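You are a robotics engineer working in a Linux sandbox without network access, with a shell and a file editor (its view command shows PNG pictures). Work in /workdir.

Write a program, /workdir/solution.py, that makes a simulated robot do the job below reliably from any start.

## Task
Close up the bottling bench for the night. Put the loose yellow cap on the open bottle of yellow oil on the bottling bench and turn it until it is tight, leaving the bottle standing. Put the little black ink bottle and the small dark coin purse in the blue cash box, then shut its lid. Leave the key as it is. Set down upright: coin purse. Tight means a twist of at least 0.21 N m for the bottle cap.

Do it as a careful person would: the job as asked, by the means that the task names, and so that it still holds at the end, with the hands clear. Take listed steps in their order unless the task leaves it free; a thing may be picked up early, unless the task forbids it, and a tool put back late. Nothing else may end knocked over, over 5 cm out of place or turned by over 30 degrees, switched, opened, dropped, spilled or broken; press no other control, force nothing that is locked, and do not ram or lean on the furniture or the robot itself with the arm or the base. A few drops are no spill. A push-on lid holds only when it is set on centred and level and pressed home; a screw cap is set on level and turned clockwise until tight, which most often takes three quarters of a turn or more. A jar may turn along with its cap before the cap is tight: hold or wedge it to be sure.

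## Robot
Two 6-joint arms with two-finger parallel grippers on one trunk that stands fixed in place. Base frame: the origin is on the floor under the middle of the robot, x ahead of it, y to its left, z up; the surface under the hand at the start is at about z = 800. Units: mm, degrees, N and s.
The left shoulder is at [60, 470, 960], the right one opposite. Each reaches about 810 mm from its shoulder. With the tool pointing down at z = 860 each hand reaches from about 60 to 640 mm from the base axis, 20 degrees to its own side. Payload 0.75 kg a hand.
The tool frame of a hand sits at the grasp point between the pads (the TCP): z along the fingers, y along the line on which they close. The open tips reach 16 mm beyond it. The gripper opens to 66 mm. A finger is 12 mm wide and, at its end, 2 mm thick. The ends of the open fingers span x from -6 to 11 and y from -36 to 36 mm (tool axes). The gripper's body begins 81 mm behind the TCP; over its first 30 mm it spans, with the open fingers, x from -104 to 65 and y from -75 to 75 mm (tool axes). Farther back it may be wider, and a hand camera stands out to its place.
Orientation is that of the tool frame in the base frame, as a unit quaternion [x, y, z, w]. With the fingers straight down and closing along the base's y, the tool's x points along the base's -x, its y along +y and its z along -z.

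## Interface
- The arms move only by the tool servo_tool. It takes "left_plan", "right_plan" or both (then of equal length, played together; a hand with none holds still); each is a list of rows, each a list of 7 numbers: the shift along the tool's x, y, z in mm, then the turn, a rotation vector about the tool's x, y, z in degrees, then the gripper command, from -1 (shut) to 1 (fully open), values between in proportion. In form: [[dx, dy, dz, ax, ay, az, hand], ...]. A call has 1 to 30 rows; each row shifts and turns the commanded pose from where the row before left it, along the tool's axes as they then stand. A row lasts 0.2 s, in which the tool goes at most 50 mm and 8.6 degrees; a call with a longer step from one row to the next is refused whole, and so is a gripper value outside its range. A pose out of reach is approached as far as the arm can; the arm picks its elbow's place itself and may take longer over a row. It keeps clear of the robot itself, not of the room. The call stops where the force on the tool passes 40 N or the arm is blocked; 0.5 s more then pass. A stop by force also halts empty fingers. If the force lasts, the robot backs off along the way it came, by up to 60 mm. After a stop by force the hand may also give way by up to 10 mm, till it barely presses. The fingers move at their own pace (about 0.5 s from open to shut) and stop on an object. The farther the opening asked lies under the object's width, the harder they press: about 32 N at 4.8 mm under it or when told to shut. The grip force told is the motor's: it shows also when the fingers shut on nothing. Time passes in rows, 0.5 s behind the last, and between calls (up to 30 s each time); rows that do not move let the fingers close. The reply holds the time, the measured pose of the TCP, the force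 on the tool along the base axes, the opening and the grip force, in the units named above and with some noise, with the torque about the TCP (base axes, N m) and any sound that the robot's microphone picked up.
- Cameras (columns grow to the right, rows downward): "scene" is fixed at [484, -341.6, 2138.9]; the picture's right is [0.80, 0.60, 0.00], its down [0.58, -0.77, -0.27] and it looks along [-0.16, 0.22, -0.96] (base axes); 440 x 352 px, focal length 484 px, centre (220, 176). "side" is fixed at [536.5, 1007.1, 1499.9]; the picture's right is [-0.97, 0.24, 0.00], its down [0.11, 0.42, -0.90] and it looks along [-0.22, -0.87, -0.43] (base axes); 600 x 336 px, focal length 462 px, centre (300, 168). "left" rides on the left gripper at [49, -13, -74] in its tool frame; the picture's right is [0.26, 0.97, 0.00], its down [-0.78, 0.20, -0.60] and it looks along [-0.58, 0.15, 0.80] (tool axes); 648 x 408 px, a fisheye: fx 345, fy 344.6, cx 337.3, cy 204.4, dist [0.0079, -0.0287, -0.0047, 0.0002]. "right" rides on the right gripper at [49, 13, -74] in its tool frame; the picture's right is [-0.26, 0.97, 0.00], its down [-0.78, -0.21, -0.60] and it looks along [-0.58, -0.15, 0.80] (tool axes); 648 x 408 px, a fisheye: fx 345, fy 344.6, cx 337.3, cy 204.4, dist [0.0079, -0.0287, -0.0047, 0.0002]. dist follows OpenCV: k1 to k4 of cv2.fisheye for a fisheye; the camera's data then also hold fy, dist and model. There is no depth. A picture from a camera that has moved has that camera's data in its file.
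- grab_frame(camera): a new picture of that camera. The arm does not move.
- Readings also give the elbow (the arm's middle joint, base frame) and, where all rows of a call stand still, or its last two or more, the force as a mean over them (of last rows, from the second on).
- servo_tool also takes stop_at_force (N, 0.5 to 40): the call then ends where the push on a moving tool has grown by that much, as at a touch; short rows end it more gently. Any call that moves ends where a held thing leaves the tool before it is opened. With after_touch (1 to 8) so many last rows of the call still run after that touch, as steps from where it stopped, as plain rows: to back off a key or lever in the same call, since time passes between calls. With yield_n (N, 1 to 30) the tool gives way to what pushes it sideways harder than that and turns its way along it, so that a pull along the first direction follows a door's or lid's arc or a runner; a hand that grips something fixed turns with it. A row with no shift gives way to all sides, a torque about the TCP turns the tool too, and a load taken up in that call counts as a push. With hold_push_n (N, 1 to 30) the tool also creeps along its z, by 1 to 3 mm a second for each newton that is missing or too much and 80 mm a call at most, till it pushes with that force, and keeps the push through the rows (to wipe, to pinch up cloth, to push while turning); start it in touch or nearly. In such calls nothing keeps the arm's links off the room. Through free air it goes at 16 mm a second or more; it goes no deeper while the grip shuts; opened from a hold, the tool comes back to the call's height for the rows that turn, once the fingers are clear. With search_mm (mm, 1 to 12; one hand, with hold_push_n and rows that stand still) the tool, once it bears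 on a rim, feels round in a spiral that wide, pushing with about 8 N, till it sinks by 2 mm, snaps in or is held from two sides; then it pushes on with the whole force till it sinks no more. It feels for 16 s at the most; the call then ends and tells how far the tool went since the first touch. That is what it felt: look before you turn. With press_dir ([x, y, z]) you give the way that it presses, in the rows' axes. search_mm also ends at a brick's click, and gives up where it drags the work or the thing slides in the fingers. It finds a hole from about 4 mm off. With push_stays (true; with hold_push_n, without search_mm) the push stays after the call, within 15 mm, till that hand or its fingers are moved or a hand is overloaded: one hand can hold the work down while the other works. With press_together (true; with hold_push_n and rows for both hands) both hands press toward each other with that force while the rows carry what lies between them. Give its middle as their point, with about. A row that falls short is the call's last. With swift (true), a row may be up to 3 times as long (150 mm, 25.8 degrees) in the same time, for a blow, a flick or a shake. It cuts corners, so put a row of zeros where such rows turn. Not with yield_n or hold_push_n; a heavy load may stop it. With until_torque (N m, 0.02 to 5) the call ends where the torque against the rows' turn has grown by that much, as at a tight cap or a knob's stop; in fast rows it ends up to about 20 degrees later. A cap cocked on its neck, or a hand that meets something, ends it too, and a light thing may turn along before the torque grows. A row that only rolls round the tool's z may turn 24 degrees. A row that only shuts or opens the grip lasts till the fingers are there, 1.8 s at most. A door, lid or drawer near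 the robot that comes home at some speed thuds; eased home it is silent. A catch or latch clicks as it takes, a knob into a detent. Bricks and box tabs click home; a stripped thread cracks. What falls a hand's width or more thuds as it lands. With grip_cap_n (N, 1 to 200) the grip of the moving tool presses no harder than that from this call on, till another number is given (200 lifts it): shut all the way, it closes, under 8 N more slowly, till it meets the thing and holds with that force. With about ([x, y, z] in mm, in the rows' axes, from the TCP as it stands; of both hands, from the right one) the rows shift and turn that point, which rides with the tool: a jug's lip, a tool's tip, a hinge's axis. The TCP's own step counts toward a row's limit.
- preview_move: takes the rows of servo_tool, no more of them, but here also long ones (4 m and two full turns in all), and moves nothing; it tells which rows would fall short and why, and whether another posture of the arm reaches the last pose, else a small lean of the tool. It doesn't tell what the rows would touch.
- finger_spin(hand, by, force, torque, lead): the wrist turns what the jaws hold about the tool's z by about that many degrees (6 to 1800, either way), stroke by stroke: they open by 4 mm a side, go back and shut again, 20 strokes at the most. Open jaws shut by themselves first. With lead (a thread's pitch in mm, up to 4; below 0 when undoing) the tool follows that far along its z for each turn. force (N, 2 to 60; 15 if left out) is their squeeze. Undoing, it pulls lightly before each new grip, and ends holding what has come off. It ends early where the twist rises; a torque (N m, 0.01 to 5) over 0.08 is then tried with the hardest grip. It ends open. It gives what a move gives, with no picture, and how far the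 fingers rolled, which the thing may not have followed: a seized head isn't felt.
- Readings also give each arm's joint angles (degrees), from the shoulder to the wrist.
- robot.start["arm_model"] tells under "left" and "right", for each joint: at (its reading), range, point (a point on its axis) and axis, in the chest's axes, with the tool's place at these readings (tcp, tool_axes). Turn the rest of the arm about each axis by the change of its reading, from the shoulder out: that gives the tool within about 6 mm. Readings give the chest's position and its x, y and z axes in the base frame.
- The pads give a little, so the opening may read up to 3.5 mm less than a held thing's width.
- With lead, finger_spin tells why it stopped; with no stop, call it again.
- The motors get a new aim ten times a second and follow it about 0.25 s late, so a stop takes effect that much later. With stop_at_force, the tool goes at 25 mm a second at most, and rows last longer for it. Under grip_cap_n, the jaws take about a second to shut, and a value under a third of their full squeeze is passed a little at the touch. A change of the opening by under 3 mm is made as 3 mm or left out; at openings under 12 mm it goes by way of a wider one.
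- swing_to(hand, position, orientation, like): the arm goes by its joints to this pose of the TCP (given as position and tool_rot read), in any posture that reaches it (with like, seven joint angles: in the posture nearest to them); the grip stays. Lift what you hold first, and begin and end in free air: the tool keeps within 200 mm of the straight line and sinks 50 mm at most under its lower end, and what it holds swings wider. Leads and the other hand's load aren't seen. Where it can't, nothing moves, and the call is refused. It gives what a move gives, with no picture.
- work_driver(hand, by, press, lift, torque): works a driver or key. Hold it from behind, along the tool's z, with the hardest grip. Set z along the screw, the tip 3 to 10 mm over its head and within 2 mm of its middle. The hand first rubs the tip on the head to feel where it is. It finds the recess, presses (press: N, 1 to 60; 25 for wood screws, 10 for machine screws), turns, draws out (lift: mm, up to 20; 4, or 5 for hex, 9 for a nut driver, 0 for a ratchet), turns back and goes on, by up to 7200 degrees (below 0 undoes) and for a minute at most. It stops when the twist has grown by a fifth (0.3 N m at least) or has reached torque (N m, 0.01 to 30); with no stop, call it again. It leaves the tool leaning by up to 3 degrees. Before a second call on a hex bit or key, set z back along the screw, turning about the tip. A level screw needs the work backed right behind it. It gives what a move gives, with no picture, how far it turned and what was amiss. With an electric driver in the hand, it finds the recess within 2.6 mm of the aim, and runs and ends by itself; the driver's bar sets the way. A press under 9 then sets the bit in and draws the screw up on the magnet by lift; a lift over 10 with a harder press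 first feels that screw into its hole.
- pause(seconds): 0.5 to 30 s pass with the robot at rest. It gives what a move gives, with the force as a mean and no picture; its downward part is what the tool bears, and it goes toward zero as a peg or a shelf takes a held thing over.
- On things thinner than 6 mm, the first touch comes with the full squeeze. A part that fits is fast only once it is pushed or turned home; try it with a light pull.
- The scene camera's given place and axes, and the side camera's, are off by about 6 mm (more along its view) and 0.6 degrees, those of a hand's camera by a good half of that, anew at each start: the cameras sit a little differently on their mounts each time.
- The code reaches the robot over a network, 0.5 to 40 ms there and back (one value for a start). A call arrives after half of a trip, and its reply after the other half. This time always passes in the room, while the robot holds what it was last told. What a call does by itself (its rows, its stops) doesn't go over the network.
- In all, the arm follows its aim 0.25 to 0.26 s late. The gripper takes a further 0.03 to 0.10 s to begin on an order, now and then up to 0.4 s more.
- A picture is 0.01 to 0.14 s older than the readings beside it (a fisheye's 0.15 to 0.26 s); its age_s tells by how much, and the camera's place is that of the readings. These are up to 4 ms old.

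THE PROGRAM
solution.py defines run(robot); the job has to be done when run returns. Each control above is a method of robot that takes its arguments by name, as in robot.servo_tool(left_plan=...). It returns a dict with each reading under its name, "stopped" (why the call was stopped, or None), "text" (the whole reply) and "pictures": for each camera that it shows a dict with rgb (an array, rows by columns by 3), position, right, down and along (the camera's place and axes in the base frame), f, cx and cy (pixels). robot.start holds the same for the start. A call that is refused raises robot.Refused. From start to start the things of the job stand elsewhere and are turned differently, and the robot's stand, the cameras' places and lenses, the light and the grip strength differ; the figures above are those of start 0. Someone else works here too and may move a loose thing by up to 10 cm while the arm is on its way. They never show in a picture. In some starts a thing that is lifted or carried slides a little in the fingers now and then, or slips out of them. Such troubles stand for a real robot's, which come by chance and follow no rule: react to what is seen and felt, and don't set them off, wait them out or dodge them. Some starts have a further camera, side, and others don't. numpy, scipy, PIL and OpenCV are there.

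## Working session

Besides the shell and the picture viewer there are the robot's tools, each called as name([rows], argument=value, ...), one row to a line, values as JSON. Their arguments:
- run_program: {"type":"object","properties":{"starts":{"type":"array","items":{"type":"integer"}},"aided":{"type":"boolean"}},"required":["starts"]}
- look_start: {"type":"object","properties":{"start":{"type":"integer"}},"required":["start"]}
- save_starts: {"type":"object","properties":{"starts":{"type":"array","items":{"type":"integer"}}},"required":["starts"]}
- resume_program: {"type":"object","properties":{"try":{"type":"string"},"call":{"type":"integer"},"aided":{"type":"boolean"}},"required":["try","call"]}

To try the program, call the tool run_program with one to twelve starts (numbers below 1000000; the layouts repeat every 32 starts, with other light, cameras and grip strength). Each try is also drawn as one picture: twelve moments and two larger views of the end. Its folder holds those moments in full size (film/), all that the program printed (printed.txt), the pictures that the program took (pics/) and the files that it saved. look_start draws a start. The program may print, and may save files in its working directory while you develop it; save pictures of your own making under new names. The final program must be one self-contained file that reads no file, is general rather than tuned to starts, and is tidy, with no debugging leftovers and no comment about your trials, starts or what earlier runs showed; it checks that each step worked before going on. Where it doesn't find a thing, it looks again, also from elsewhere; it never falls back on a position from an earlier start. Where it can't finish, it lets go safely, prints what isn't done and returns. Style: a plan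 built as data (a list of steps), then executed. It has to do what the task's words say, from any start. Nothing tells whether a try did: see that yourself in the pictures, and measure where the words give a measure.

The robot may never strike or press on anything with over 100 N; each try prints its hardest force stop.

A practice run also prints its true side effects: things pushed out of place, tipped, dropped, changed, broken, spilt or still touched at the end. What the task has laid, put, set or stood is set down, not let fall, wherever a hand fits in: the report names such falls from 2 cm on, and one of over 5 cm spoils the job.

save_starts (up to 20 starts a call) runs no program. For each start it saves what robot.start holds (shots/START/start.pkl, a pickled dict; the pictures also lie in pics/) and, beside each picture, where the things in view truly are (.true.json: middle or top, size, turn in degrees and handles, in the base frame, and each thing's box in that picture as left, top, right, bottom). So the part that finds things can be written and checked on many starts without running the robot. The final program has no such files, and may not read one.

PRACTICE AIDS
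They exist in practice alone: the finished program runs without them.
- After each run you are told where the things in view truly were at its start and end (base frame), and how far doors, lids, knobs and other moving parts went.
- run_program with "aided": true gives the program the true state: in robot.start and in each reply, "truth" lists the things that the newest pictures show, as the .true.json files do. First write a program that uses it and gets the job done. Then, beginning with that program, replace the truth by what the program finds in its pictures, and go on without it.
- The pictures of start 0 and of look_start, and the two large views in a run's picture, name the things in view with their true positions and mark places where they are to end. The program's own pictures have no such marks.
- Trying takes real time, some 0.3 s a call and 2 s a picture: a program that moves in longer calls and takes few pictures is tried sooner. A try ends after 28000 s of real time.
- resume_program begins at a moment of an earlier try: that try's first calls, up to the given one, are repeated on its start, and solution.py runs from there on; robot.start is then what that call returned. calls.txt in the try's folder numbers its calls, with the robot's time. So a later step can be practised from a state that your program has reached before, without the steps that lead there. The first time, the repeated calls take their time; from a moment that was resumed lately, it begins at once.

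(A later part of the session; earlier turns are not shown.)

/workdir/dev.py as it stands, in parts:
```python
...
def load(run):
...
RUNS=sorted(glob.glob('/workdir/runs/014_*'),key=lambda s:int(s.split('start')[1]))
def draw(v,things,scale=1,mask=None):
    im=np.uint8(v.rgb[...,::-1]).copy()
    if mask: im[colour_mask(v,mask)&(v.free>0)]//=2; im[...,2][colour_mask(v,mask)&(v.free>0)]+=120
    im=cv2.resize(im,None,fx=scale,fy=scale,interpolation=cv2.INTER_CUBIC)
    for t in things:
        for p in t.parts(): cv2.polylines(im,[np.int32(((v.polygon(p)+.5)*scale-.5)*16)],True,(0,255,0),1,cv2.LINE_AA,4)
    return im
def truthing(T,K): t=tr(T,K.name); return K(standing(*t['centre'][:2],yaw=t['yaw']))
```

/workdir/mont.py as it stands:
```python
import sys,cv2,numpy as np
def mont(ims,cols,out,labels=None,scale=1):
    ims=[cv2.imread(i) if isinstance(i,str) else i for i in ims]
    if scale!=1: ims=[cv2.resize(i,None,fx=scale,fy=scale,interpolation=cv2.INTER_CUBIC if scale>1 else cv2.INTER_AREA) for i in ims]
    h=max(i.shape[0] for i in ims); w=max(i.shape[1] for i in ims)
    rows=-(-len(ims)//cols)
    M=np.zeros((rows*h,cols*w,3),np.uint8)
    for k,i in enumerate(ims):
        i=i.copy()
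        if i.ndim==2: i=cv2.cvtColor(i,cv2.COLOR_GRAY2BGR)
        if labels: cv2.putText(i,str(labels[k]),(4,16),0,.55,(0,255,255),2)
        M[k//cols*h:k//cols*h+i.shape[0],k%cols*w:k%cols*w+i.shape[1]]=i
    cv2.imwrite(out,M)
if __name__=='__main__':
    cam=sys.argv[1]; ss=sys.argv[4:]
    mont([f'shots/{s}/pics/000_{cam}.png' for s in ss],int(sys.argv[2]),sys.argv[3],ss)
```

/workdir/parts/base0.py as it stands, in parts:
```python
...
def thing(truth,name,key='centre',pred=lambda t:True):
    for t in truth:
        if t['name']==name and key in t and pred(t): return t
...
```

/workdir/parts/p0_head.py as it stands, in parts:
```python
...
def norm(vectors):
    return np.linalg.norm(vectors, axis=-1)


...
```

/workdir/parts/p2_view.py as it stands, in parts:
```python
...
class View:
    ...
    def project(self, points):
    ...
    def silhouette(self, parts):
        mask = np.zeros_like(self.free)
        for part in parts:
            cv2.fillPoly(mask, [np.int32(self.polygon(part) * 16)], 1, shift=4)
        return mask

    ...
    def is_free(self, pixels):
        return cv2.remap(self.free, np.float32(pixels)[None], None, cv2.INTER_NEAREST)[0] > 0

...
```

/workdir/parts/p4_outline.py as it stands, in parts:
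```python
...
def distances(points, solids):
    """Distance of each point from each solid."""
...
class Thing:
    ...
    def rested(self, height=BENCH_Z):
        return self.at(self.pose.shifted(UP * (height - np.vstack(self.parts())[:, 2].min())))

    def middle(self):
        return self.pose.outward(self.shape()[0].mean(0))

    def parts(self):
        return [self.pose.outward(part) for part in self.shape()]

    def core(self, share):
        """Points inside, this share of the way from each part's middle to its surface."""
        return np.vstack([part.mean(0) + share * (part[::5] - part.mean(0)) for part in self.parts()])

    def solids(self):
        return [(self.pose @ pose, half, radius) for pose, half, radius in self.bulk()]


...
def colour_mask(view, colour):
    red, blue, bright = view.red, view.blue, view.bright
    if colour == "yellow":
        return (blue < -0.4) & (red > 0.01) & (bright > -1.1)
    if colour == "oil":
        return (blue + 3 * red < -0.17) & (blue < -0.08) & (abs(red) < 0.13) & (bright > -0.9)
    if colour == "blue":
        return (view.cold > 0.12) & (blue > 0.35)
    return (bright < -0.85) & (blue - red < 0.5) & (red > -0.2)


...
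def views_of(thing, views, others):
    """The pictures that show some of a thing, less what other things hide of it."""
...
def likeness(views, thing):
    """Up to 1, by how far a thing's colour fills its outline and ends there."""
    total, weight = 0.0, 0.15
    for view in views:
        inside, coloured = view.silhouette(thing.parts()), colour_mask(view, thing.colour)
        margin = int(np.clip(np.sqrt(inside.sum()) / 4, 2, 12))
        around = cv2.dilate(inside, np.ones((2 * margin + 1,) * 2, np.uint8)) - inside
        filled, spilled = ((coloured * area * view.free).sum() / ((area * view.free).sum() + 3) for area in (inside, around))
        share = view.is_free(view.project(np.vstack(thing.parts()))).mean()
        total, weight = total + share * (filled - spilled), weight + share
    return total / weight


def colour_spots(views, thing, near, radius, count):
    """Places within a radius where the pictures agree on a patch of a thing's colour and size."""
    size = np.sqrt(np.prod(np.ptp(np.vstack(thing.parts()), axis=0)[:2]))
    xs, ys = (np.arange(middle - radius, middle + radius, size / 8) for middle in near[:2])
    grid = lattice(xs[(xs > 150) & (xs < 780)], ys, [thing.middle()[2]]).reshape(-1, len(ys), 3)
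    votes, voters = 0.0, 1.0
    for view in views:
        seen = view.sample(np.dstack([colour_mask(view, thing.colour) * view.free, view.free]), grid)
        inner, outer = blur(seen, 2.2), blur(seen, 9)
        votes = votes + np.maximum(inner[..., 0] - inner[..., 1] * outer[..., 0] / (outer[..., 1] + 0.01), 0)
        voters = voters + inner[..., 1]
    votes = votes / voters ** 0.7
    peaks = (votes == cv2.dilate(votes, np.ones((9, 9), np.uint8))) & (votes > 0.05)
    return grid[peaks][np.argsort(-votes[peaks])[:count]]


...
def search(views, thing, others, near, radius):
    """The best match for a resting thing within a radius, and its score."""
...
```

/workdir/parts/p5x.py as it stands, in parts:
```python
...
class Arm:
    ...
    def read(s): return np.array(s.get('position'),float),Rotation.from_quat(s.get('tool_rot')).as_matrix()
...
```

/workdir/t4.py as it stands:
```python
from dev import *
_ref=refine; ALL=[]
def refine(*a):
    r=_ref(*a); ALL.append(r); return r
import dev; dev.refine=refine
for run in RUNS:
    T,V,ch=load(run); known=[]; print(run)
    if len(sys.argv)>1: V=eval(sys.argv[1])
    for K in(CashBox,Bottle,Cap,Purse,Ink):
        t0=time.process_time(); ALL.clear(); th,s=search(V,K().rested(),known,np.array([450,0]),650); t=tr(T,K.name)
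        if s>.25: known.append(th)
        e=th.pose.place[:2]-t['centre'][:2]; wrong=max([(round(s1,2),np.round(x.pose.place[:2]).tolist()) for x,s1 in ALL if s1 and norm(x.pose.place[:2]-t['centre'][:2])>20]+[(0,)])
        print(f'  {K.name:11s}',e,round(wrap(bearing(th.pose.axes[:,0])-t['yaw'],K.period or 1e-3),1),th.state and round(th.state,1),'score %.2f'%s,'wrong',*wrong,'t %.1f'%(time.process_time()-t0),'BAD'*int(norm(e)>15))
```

```bash
cd /workdir && cat > t7.py <<'E'
from dev import *
import dev
_ref=refine; ALL=[]
def refine(*a):
    r=_ref(*a); ALL.append(r); return r
dev.refine=refine; ims=[]; lab=[]
for run in RUNS:
    T,V,ch=load(run); known=[_ref(V,truthing(T,K),[],10)[0] for K in(CashBox,Bottle)]
    for K in(Purse,Ink):
        ALL.clear(); search(V,K().rested(),known,np.array([450,0]),650); t=_ref(V,truthing(T,K),known,10)
        w=max([(x,s) for x,s in ALL if s and norm(x.pose.place-t[0].pose.place)>20 and distances(x.core(.7),[s for o in known for s in o.solids()]).min()>0],key=lambda a:a[1])
        for n,(x,s) in(('T',t),('w',w)):
            W=views_of(x,V,known); sh=[v.is_free(v.project(np.vstack(x.parts()))).mean() for v in W]
            if n=='T' or s>.25: print(run[-7:],K.name[:4],n,'%.2f'%s,*['%.1f/%.1f'%(h,np.median(v.bright[v.silhouette(x.parts())*v.free>0])) for v,h in zip(W,sh)])
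            v=W[np.argmax(sh)]; u=v.project(x.middle())*2; r=int(np.ptp(v.project(np.vstack(x.parts())),axis=0).max()*5)
            ims.append(cv2.resize(cv2.getRectSubPix(draw(v,[x],2),(r,r),tuple(u)),(200,200))); lab.append('%s %.2f'%(n,s))
        known.append(t[0])
mont(ims,8,'v/a.png',lab)
E
python3 t7.py
```

```text
_start0 coin T 0.71 1.0/-1.1 0.8/-1.3
_start0 ink  T 0.57 0.5/-0.7 0.6/-1.0 0.8/-0.8 0.8/-1.1 0.7/-1.0 1.0/-0.7 1.0/-1.0 1.0/-1.1 1.0/-1.3
_start0 ink  w 0.42 0.2/-1.0 0.5/-1.1 0.6/-1.1 0.3/-1.0
_start2 coin T 0.77 1.0/-1.1 1.0/-1.1 0.2/-1.5 1.0/-1.1 0.9/-1.2 0.9/-1.0 1.0/-1.3 1.0/-1.3
_start2 coin w 0.41 0.3/-1.1 0.4/-1.2 0.3/-1.2 0.2/-0.6
_start2 ink  T 0.56 1.0/-0.6 0.2/-1.2 1.0/-1.0 0.3/-0.7 1.0/-1.1 1.0/-1.0 1.0/-0.9
_start2 ink  w 0.45 0.6/-1.1 0.7/-1.2 0.6/-1.2 0.2/-0.9
_start5 coin T 0.74 1.0/-1.1 0.2/-1.0 0.5/-1.4 0.5/-1.5 1.0/-1.2 0.5/-1.1 1.0/-1.4 1.0/-1.3 1.0/-1.3
_start5 ink  T 0.60 1.0/-0.7 0.9/-1.0 0.3/-1.1 1.0/-1.0 1.0/-1.1 0.4/-1.2 1.0/-1.0
_start6 coin T 0.53 1.0/-1.1 0.6/-1.3 1.0/-1.4 0.9/-1.4 0.3/-1.4 1.0/-1.4 1.0/-1.1
_start6 coin w 0.32 1.0/-1.2 0.8/-1.1
_start6 ink  T 0.57 1.0/-0.7 0.7/-1.2 1.0/-1.0 1.0/-0.8 1.0/-1.1 0.6/-1.1 1.0/-0.9
_start8 coin T 0.78 1.0/-1.1 0.2/-1.4 0.5/-1.3 1.0/-1.1 1.0/-1.3 1.0/-1.2 1.0/-1.2
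_start8 coin w 0.57 0.5/-1.4 0.3/-1.3 0.3/-1.3 0.4/-1.4 0.5/-1.4 0.3/-1.0
_start8 ink  T 0.60 1.0/-0.7 1.0/-0.9 1.0/-0.7 1.0/-1.1 1.0/-1.0 1.0/-1.2
_start8 ink  w 0.30 0.3/-1.5 0.3/-1.4 0.5/-1.5 0.2/-1.3 0.4/-1.3 0.2/-1.1
start11 coin T 0.65 1.0/-1.2 0.5/-1.6 0.5/-1.2 0.4/-1.6 0.5/-1.6 1.0/-1.6 0.6/-1.6
start11 ink  T 0.62 1.0/-0.6 1.0/-0.9 1.0/-1.4 1.0/-1.1 1.0/-1.0 1.0/-1.0
start16 coin T 0.75 1.0/-1.2 0.6/-1.3 1.0/-1.3 0.5/-1.1 0.2/-1.4 1.0/-1.1
start16 coin w 0.33 1.0/-1.3 1.0/-1.1
start16 ink  T 0.62 1.0/-0.7 0.7/-1.1 0.8/-1.2 0.8/-1.3 0.4/-1.1 1.0/-1.0 1.0/-0.8 1.0/-1.1 1.0/-1.0 1.0/-0.9
start16 ink  w 0.33 0.3/-0.7 0.4/-1.1 0.6/-1.0 0.4/-0.7
start23 coin T 0.67 1.0/-1.1 0.5/-1.4 0.5/-1.1 1.0/-1.4 1.0/-1.2 0.3/-1.5 0.9/-1.1
start23 ink  T 0.57 1.0/-0.7 0.4/-1.0 1.0/-1.4 1.0/-1.0 1.0/-0.9 1.0/-1.0
start29 coin T 0.67 1.0/-1.1 0.3/-1.3 0.7/-1.1 0.3/-1.1 0.5/-1.5 1.0/-1.1 1.0/-1.4
start29 coin w 0.28 1.0/-1.0 1.0/-1.2
start29 ink  T 0.59 1.0/-0.8 1.0/-1.0 1.0/-1.1 1.0/-1.2 1.0/-1.0 1.0/-0.9 1.0/-1.0
start30 coin T 0.62 1.0/-0.9 0.4/-1.2 0.5/-1.2
start30 coin w 0.55 0.3/-1.6 0.2/-1.3 0.3/-1.3 0.4/-1.7
start30 ink  T 0.64 1.0/-0.5 1.0/-1.1 1.0/-1.1 1.0/-1.1 1.0/-1.0
```

View /workdir/v/a.png

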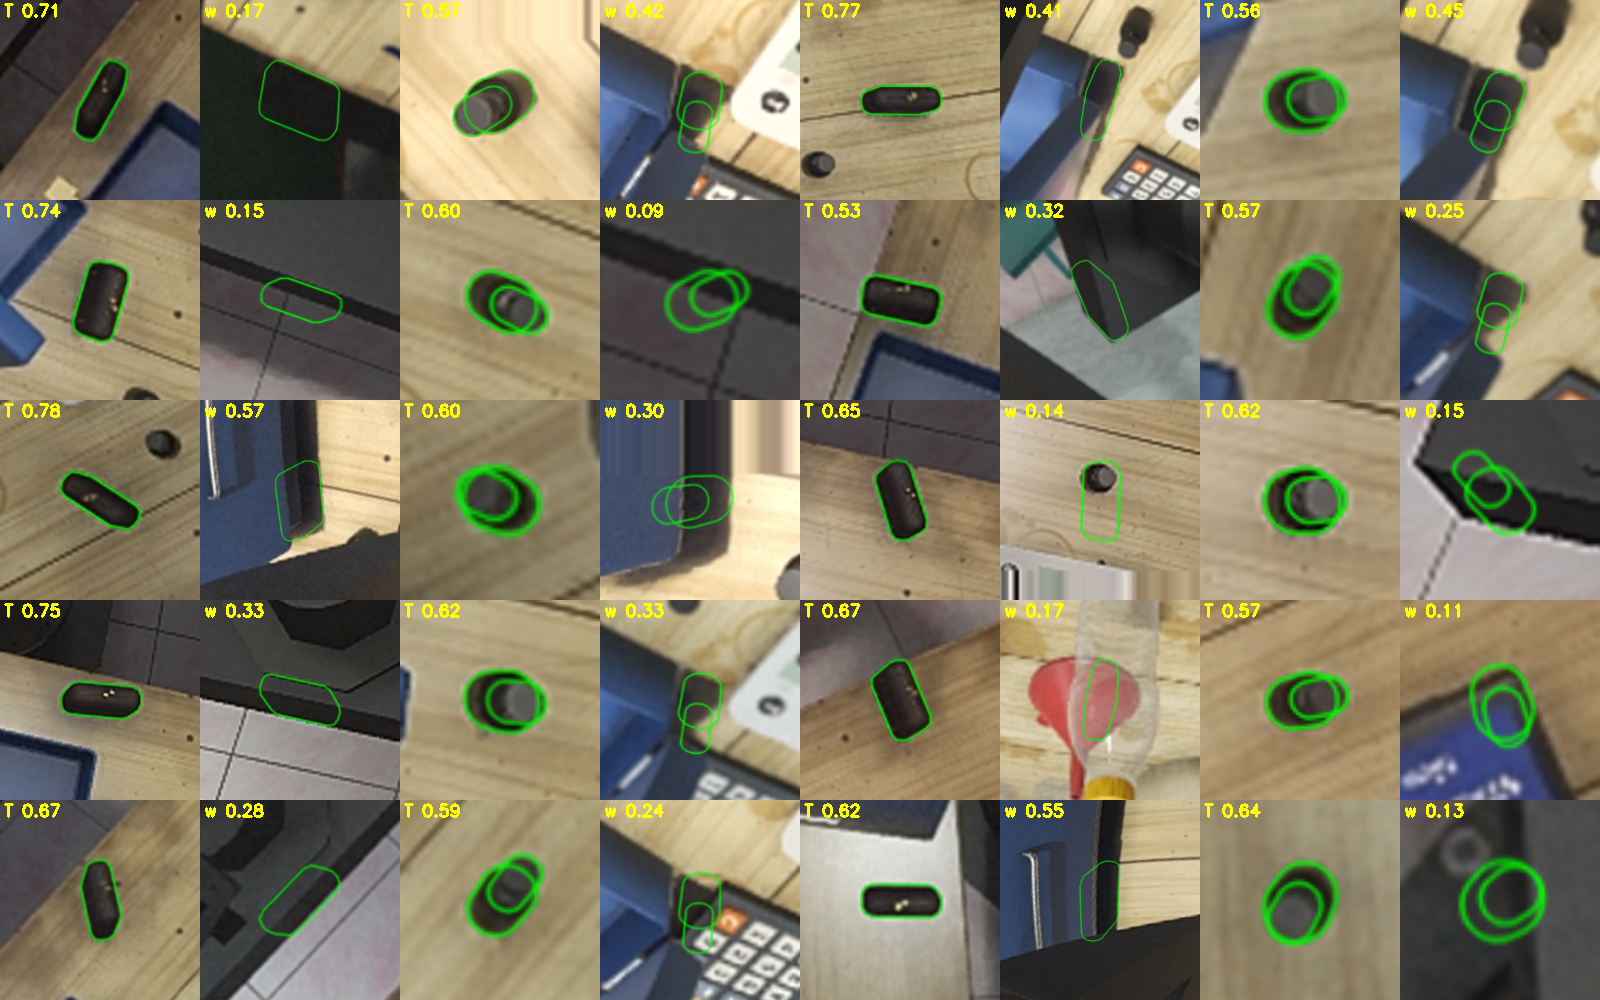

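```bash
cd /workdir && python3 - <<'E'
s=open('parts/p4_outline.py').read()
s=s.replace("(bright < -0.85) & (blue - red < 0.5)","(bright < -0.72) & (blue - red < 0.5)")
s=s.replace("    total, weight = 0.0, 0.15\n","    contrasts, shares = [0.0], [0.15]\n")
s=s.replace("""        share = view.is_free(view.project(np.vstack(thing.parts()))).mean()
        total, weight = total + share * (filled - spilled), weight + share
    return total / weight
""","""        contrasts.append(filled - spilled)
        shares.append(view.is_free(view.project(np.vstack(thing.parts()))).mean())
    return np.average(contrasts, weights=shares) * max(shares)
""").replace('''"""Up to 1, by how far a thing's colour fills its outline and ends there."""''','''"""Up to 1, by how far a thing is seen whole and its colour fills its outline and ends there."""''')
s=s.replace("xs > 150","xs > 210")
open('parts/p4_outline.py','w').write(s)
E
python3 t4.py | grep -E "purse|ink" | sort -s -k1,2 | cut -c1-120; ls runs/013_start14; cut -c1-190 runs/013_start14/log.txt | head -70
```

```text
  coin purse  [-0.27  0.03] 0.2 None score 0.71 wrong 0.18 [481.0, -634.0] t 2.3 
  coin purse  [-1.7  -0.24] -0.0 None score 0.81 wrong 0.18 [440.0, 159.0] t 2.4 
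  coin purse  [-0.24  2.96] 0.0 None score 0.78 wrong 0.17 [569.0, 283.0] t 2.0 
  coin purse  [-1.22 -1.31] -0.4 None score 0.55 wrong 0.16 [569.0, 182.0] t 2.7 
  coin purse  [-5.97 -2.84] 0.5 None score 0.82 wrong 0.34 [249.0, 10.0] t 2.4 
  coin purse  [5.05 1.02] 0.7 None score 0.59 wrong 0.28 [261.0, -86.0] t 2.4 
  coin purse  [4.11 2.54] 0.5 None score 0.80 wrong 0.17 [499.0, 208.0] t 2.5 
  coin purse  [-1.89 -1.17] -0.5 None score 0.68 wrong 0.19 [793.0, 419.0] t 2.5 
  coin purse  [ 2.44 -1.04] 0.5 None score 0.68 wrong 0.2 [798.0, 422.0] t 2.8 
  coin purse  [134.16 -90.98] -5.7 None score 0.22 wrong 0.22 [433.0, 2.0] t 2.7 BAD
  ink bottle  [-0.43  1.15] 0.0 None score 0.69 wrong 0.26 [513.0, 134.0] t 2.3 
  ink bottle  [-1.92 -0.62] 0.0 None score 0.68 wrong 0.35 [453.0, 108.0] t 1.7 
  ink bottle  [-0.36  3.19] 0.0 None score 0.69 wrong 0.13 [477.0, -123.0] t 2.2 
  ink bottle  [-1.27 -1.11] 0.0 None score 0.65 wrong 0.16 [547.0, 66.0] t 2.1 
  ink bottle  [-5.92 -2.76] 0.0 None score 0.67 wrong 0.15 [532.0, -643.0] t 2.1 
  ink bottle  [5.48 0.78] 0.0 None score 0.68 wrong 0.17 [783.0, 472.0] t 2.2 
  ink bottle  [4.27 2.73] 0.0 None score 0.68 wrong 0.21 [568.0, 85.0] t 2.1 
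  ink bottle  [-2.   -2.23] 0.0 None score 0.66 wrong 0.17 [765.0, 464.0] t 2.2 
  ink bottle  [ 2.47 -0.81] 0.0 None score 0.69 wrong 0.17 [572.0, 118.0] t 2.5 
  ink bottle  [0.81 3.07] 0.0 None score 0.71 wrong 0.53 [324.0, 91.0] t 2.7 
calls.txt
data.pkl
film
film.png
log.txt
pics
printed.txt
solution.py
push p [ 381.5 -169.5 1031. ] z [-0.2 -0.1] yaw 169 F [0.8, 0.3, 4.5] T [-0.11, 0.11, 0.03] w 30.0 | cap 385 -175 1020 -121 0 | bot 385 -175 -151 0
push p [ 381.8 -169.6 1030.7] z [-0.1 -0.1] yaw 169 F [3.6, 1.7, 18.5] T [-0.08, 0.3, -0.03] w 30.0 | cap 385 -175 1020 -121 0 | bot 385 -175 -151 0
push p [ 381.9 -169.6 1030.8] z [-0.1 -0.1] yaw 168 F [-1.0, -0.5, 26.6] T [-0.09, 0.28, 0.06] w 30.0 | cap 385 -175 1020 -121 0 | bot 385 -175 -151 0
push p [ 382.  -169.5 1030.8] z [-0.1 -0.1] yaw 168 F [2.2, 1.2, 29.6] T [-0.12, 0.27, 0.01] w 30.0 | cap 385 -175 1020 -121 0 | bot 385 -175 -151 0
turn p [ 382.  -169.5 1030.8] z [-0.1 -0.2] yaw 166 F [-0.4, -0.5, 28.1] T [0.1, 0.24, 0.2] w 30.0 | cap 385 -175 1020 -124 0 | bot 385 -175 -151 0
turn p [ 382.  -169.4 1030.8] z [-0.1 -0.1] yaw 163 F [1.5, 1.1, 28.3] T [0.07, 0.14, 0.24] w 30.0 | cap 385 -175 1020 -126 0 | bot 385 -175 -151 0
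turn p [ 382.  -169.4 1030.8] z [-0.1 -0. ] yaw 161 F [-0.8, -0.8, 26.9] T [0.12, 0.17, 0.29] w 30.0 | cap 385 -175 1020 -128 0 | bot 385 -175 -151 0
turn p [ 381.9 -169.5 1030.5] z [-0.1 -0.1] yaw 158 F [4.3, 3.4, 30.1] T [-0.08, 0.34, 0.29] w 30.0 | cap 385 -175 1020 -130 0 | bot 385 -175 -151 0
turn p [ 382.1 -169.6 1030.1] z [-0.1 -0.3] yaw 154 F [-0.7, -1.3, 26.1] T [0.06, 0.19, 0.28] w 29.8 | cap 385 -175 1020 -132 0 | bot 385 -175 -152 0
turn p [ 382.1 -169.7 1029.8] z [-0.  -0.2] yaw 152 F [-0.2, -0.3, 26.8] T [0.02, 0.25, 0.31] w 29.5 | cap 385 -175 1020 -134 0 | bot 385 -175 -153 0
turn p [ 382.2 -169.6 1029.5] z [-0.3 -0. ] yaw 149 F [1.5, 1.5, 29.8] T [-0.08, 0.44, 0.29] w 29.5 | cap 385 -175 1020 -136 0 | bot 385 -175 -155 0
turn p [ 382.3 -169.8 1029.2] z [-0.2 -0.2] yaw 146 F [4.8, 5.0, 30.6] T [-0.08, 0.32, 0.29] w 29.5 | cap 385 -175 1020 -138 0 | bot 385 -175 -157 0
turn p [ 382.1 -169.9 1028.8] z [-0.2 -0.2] yaw 143 F [-1.9, -1.0, 25.2] T [0.03, 0.12, 0.34] w 29.5 | cap 385 -175 1020 -141 0 | bot 385 -175 -159 0
turn p [ 382.1 -169.9 1028.5] z [-0.3 -0.3] yaw 140 F [0.9, 0.5, 27.4] T [0.03, 0.23, 0.31] w 29.5 | cap 385 -175 1020 -143 0 | bot 385 -175 -161 0
turn p [ 382.1 -169.7 1028.1] z [-0.2 -0.4] yaw 137 F [4.1, 2.3, 30.6] T [-0.11, 0.35, 0.35] w 29.5 | cap 385 -175 1020 -146 0 | bot 385 -175 -163 0
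turn p [ 382.1 -169.9 1027.6] z [-0.3 -0.4] yaw 134 F [-1.7, -1.3, 25.3] T [-0.01, 0.11, 0.29] w 29.5 | cap 385 -175 1020 -148 0 | bot 385 -175 -166 0
unload p [ 382.  -169.8 1027.7] z [-0.4 -0.2] yaw 133 F [1.7, 1.5, 6.0] T [-0.37, 0.17, 0.05] w 29.5 | cap 385 -175 1020 -149 0 | bot 385 -175 -167 0
unload p [ 382.6 -169.7 1030.1] z [-0.3 -0.1] yaw 132 F [-10.6, -9.6, -3.6] T [0.02, -0.07, 0.02] w 29.5 | cap 386 -176 1022 -149 0 | bot 386 -175 -167 0
unload p [ 382.8 -169.8 1030.1] z [-0.3 -0.1] yaw 132 F [-4.5, -3.6, -0.6] T [-0.11, -0.05, -0.01] w 29.5 | cap 386 -176 1022 -149 0 | bot 386 -175 -167 0
  capfit [ 382.93 -168.92 1020.34] 0.98 in tool [-0.31 -1.25 24.1 ]
free p [ 382.5 -170.  1044.6] z [-0.3 -0. ] yaw 52 F [5.9, 4.2, 0.8] T [-0.02, 0.08, 0.04] w 45.6 | cap 386 -175 1020 -149 0 | bot 386 -175 -168 0
  capfit [ 383.08 -168.94 1020.1 ] 0.99 in tool [-1.26  0.04 24.45]
free p [ 382.5 -170.2 1044.6] z [-0.4 -0.1] yaw -27 F [1.2, 1.9, -3.5] T [-0.11, -0.03, 0.08] w 45.6 | cap 386 -175 1020 -149 0 | bot 386 -175 -168 0
  capfit [ 383.18 -169.13 1019.75] 0.96 in tool [-0.22  1.35 24.8 ]
free p [ 383.3 -169.8 1044.7] z [-0.1 -0.1] yaw -107 F [9.2, 8.1, 4.1] T [-0.18, 0.27, 0.01] w 45.6 | cap 386 -175 1020 -149 0 | bot 386 -175 -168 0
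  capfit [ 382.92 -168.98 1019.76] 0.96 in tool [ 0.74 -0.55 24.97]
free p [ 383.3 -169.8 1044.7] z [-0.1 -0.1] yaw -107 F [9.2, 8.1, 4.1] T [-0.18, 0.27, 0.01] w 45.6 | cap 386 -175 1020 -149 0 | bot 386 -175 -168 0
```

```bash
cd /workdir && sed -n '/^def main/,$p' runs/013_start14/solution.py; cat > t5.py <<'E'
from dev import *
T,V,ch=load(RUNS[9]); t=truthing(T,Purse); print(colour_spots(V,t,np.array([450,0]),650,40)[:,:2].round().tolist(),t.middle())
E
python3 t5.py; grep -h -i "stopped" runs/*/log.txt runs/*/printed.txt | sort | uniq -c | cut -c1-250 | head
```

```text
def main(robot):
    a=Arm(robot,'right',START); a.chain.error,a.aim=STATE; a.grip=-1; a.look('0'); e6=np.eye(6)[5]; c=[382,-169,1020.5]
    q=a.chain.inverse(*a.aim)[0]
    for F in (5,15,24,28):
        q=q+.7*forceq(a,[0,0,F]-np.array(a.get('ft_force'))); a.through([q]); tt(a,'push')
    for k in range(12):
        q=q+e6*3+.25*forceq(a,[0,0,F]-np.array(a.get('ft_force')))
        a.through([q]); tt(a,'turn')
        if a.r['stopped'] or tr(a.r['truth'],'oil bottle')['tilt']>3: break
    q=a.chain.inverse(*a.aim)[0]
    for F in (5,0,0):
        q=q+.7*forceq(a,[0,0,F]-np.array(a.get('ft_force'))); a.through([q]); tt(a,'unload')
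    a.fingers(46); a.send([[0,0,-15,0,0,0,a.grip]]+[[0]*6+[a.grip]])
    for k in range(4):
        c=capfit(a,c,'at'); a.send([[0,0,0,0,0,20,a.grip]]*4+[[0]*6+[a.grip]]*2) if k<3 else 0; tt(a,'free')
[[777.0, 339.0], [648.0, -290.0], [508.0, -4.0], [446.0, 187.0], [210.0, 271.0], [429.0, 13.0], [631.0, -26.0], [744.0, 384.0], [210.0, -38.0], [210.0, 75.0], [525.0, -77.0], [266.0, 400.0], [637.0, 52.0], [221.0, -223.0], [665.0, -195.0], [317.0, 92.0], [637.0, -71.0], [497.0, -650.0], [452.0, -650.0], [553.0, 52.0], [665.0, -650.0], [704.0, -99.0], [289.0, 513.0], [272.0, -206.0], [704.0, -324.0], [367.0, 232.0], [339.0, -650.0], [345.0, 193.0], [238.0, -599.0], [233.0, -650.0], [390.0, -189.0], [334.0, -32.0], [766.0, -611.0], [440.0, 294.0], [704.0, -43.0], [446.0, -195.0], [744.0, -178.0], [586.0, 266.0], [659.0, -425.0], [738.0, -521.0]] [299.    93.   828.25]
      1     print(tag, r['clock'], r['stopped'], r['right_position'], np.round((Ro.from_quat(r['right_tool_rot'])*Ro.from_quat([0,1,0,0]).inv()).as_rotvec(degrees=True),2), r['right_ft_force'], r['right_ft_torque'], r['right_joint angles'], r['right_
      1 STOPPED stopped in row 2 (right hand): the force on the tool passed its limit at 40 N (the readings are from after the stop); the commanded pose is now the measured one
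      1 dict_keys(['stopped', 'text', 'clock', 'left_position', 'left_tool_rot', 'left_ft_force', 'left_mean force', 'left_ft_torque', 'left_grip_width', 'left_finger_force', 'left_joint angles', 'left_elbow', 'right_position', 'right_tool_rot', 'rig
      1 push p [ 381.3 -169.9 1030.9] z [-0.1 -0. ] yaw 169 F [-2.2, -1.5, 0.5] T [0.16, -0.05, -0.01] w 30.0 | cap 384 -175 1020 -121 0 | bot 385 -175 -151 0 stops so far: 1, the hardest at 40 N stopped in row 2 (right hand): the force on the tool p
      1 {'stopped': None, 'text': 'right hand would fall short: row 2 (row 2: joint 5 at its end (1 is at the shoulder); short by 500.0 mm and 0.0 degrees; no clear posture reaches the last pose from here)', 'right hand would fall short': 'row 2 (row
```

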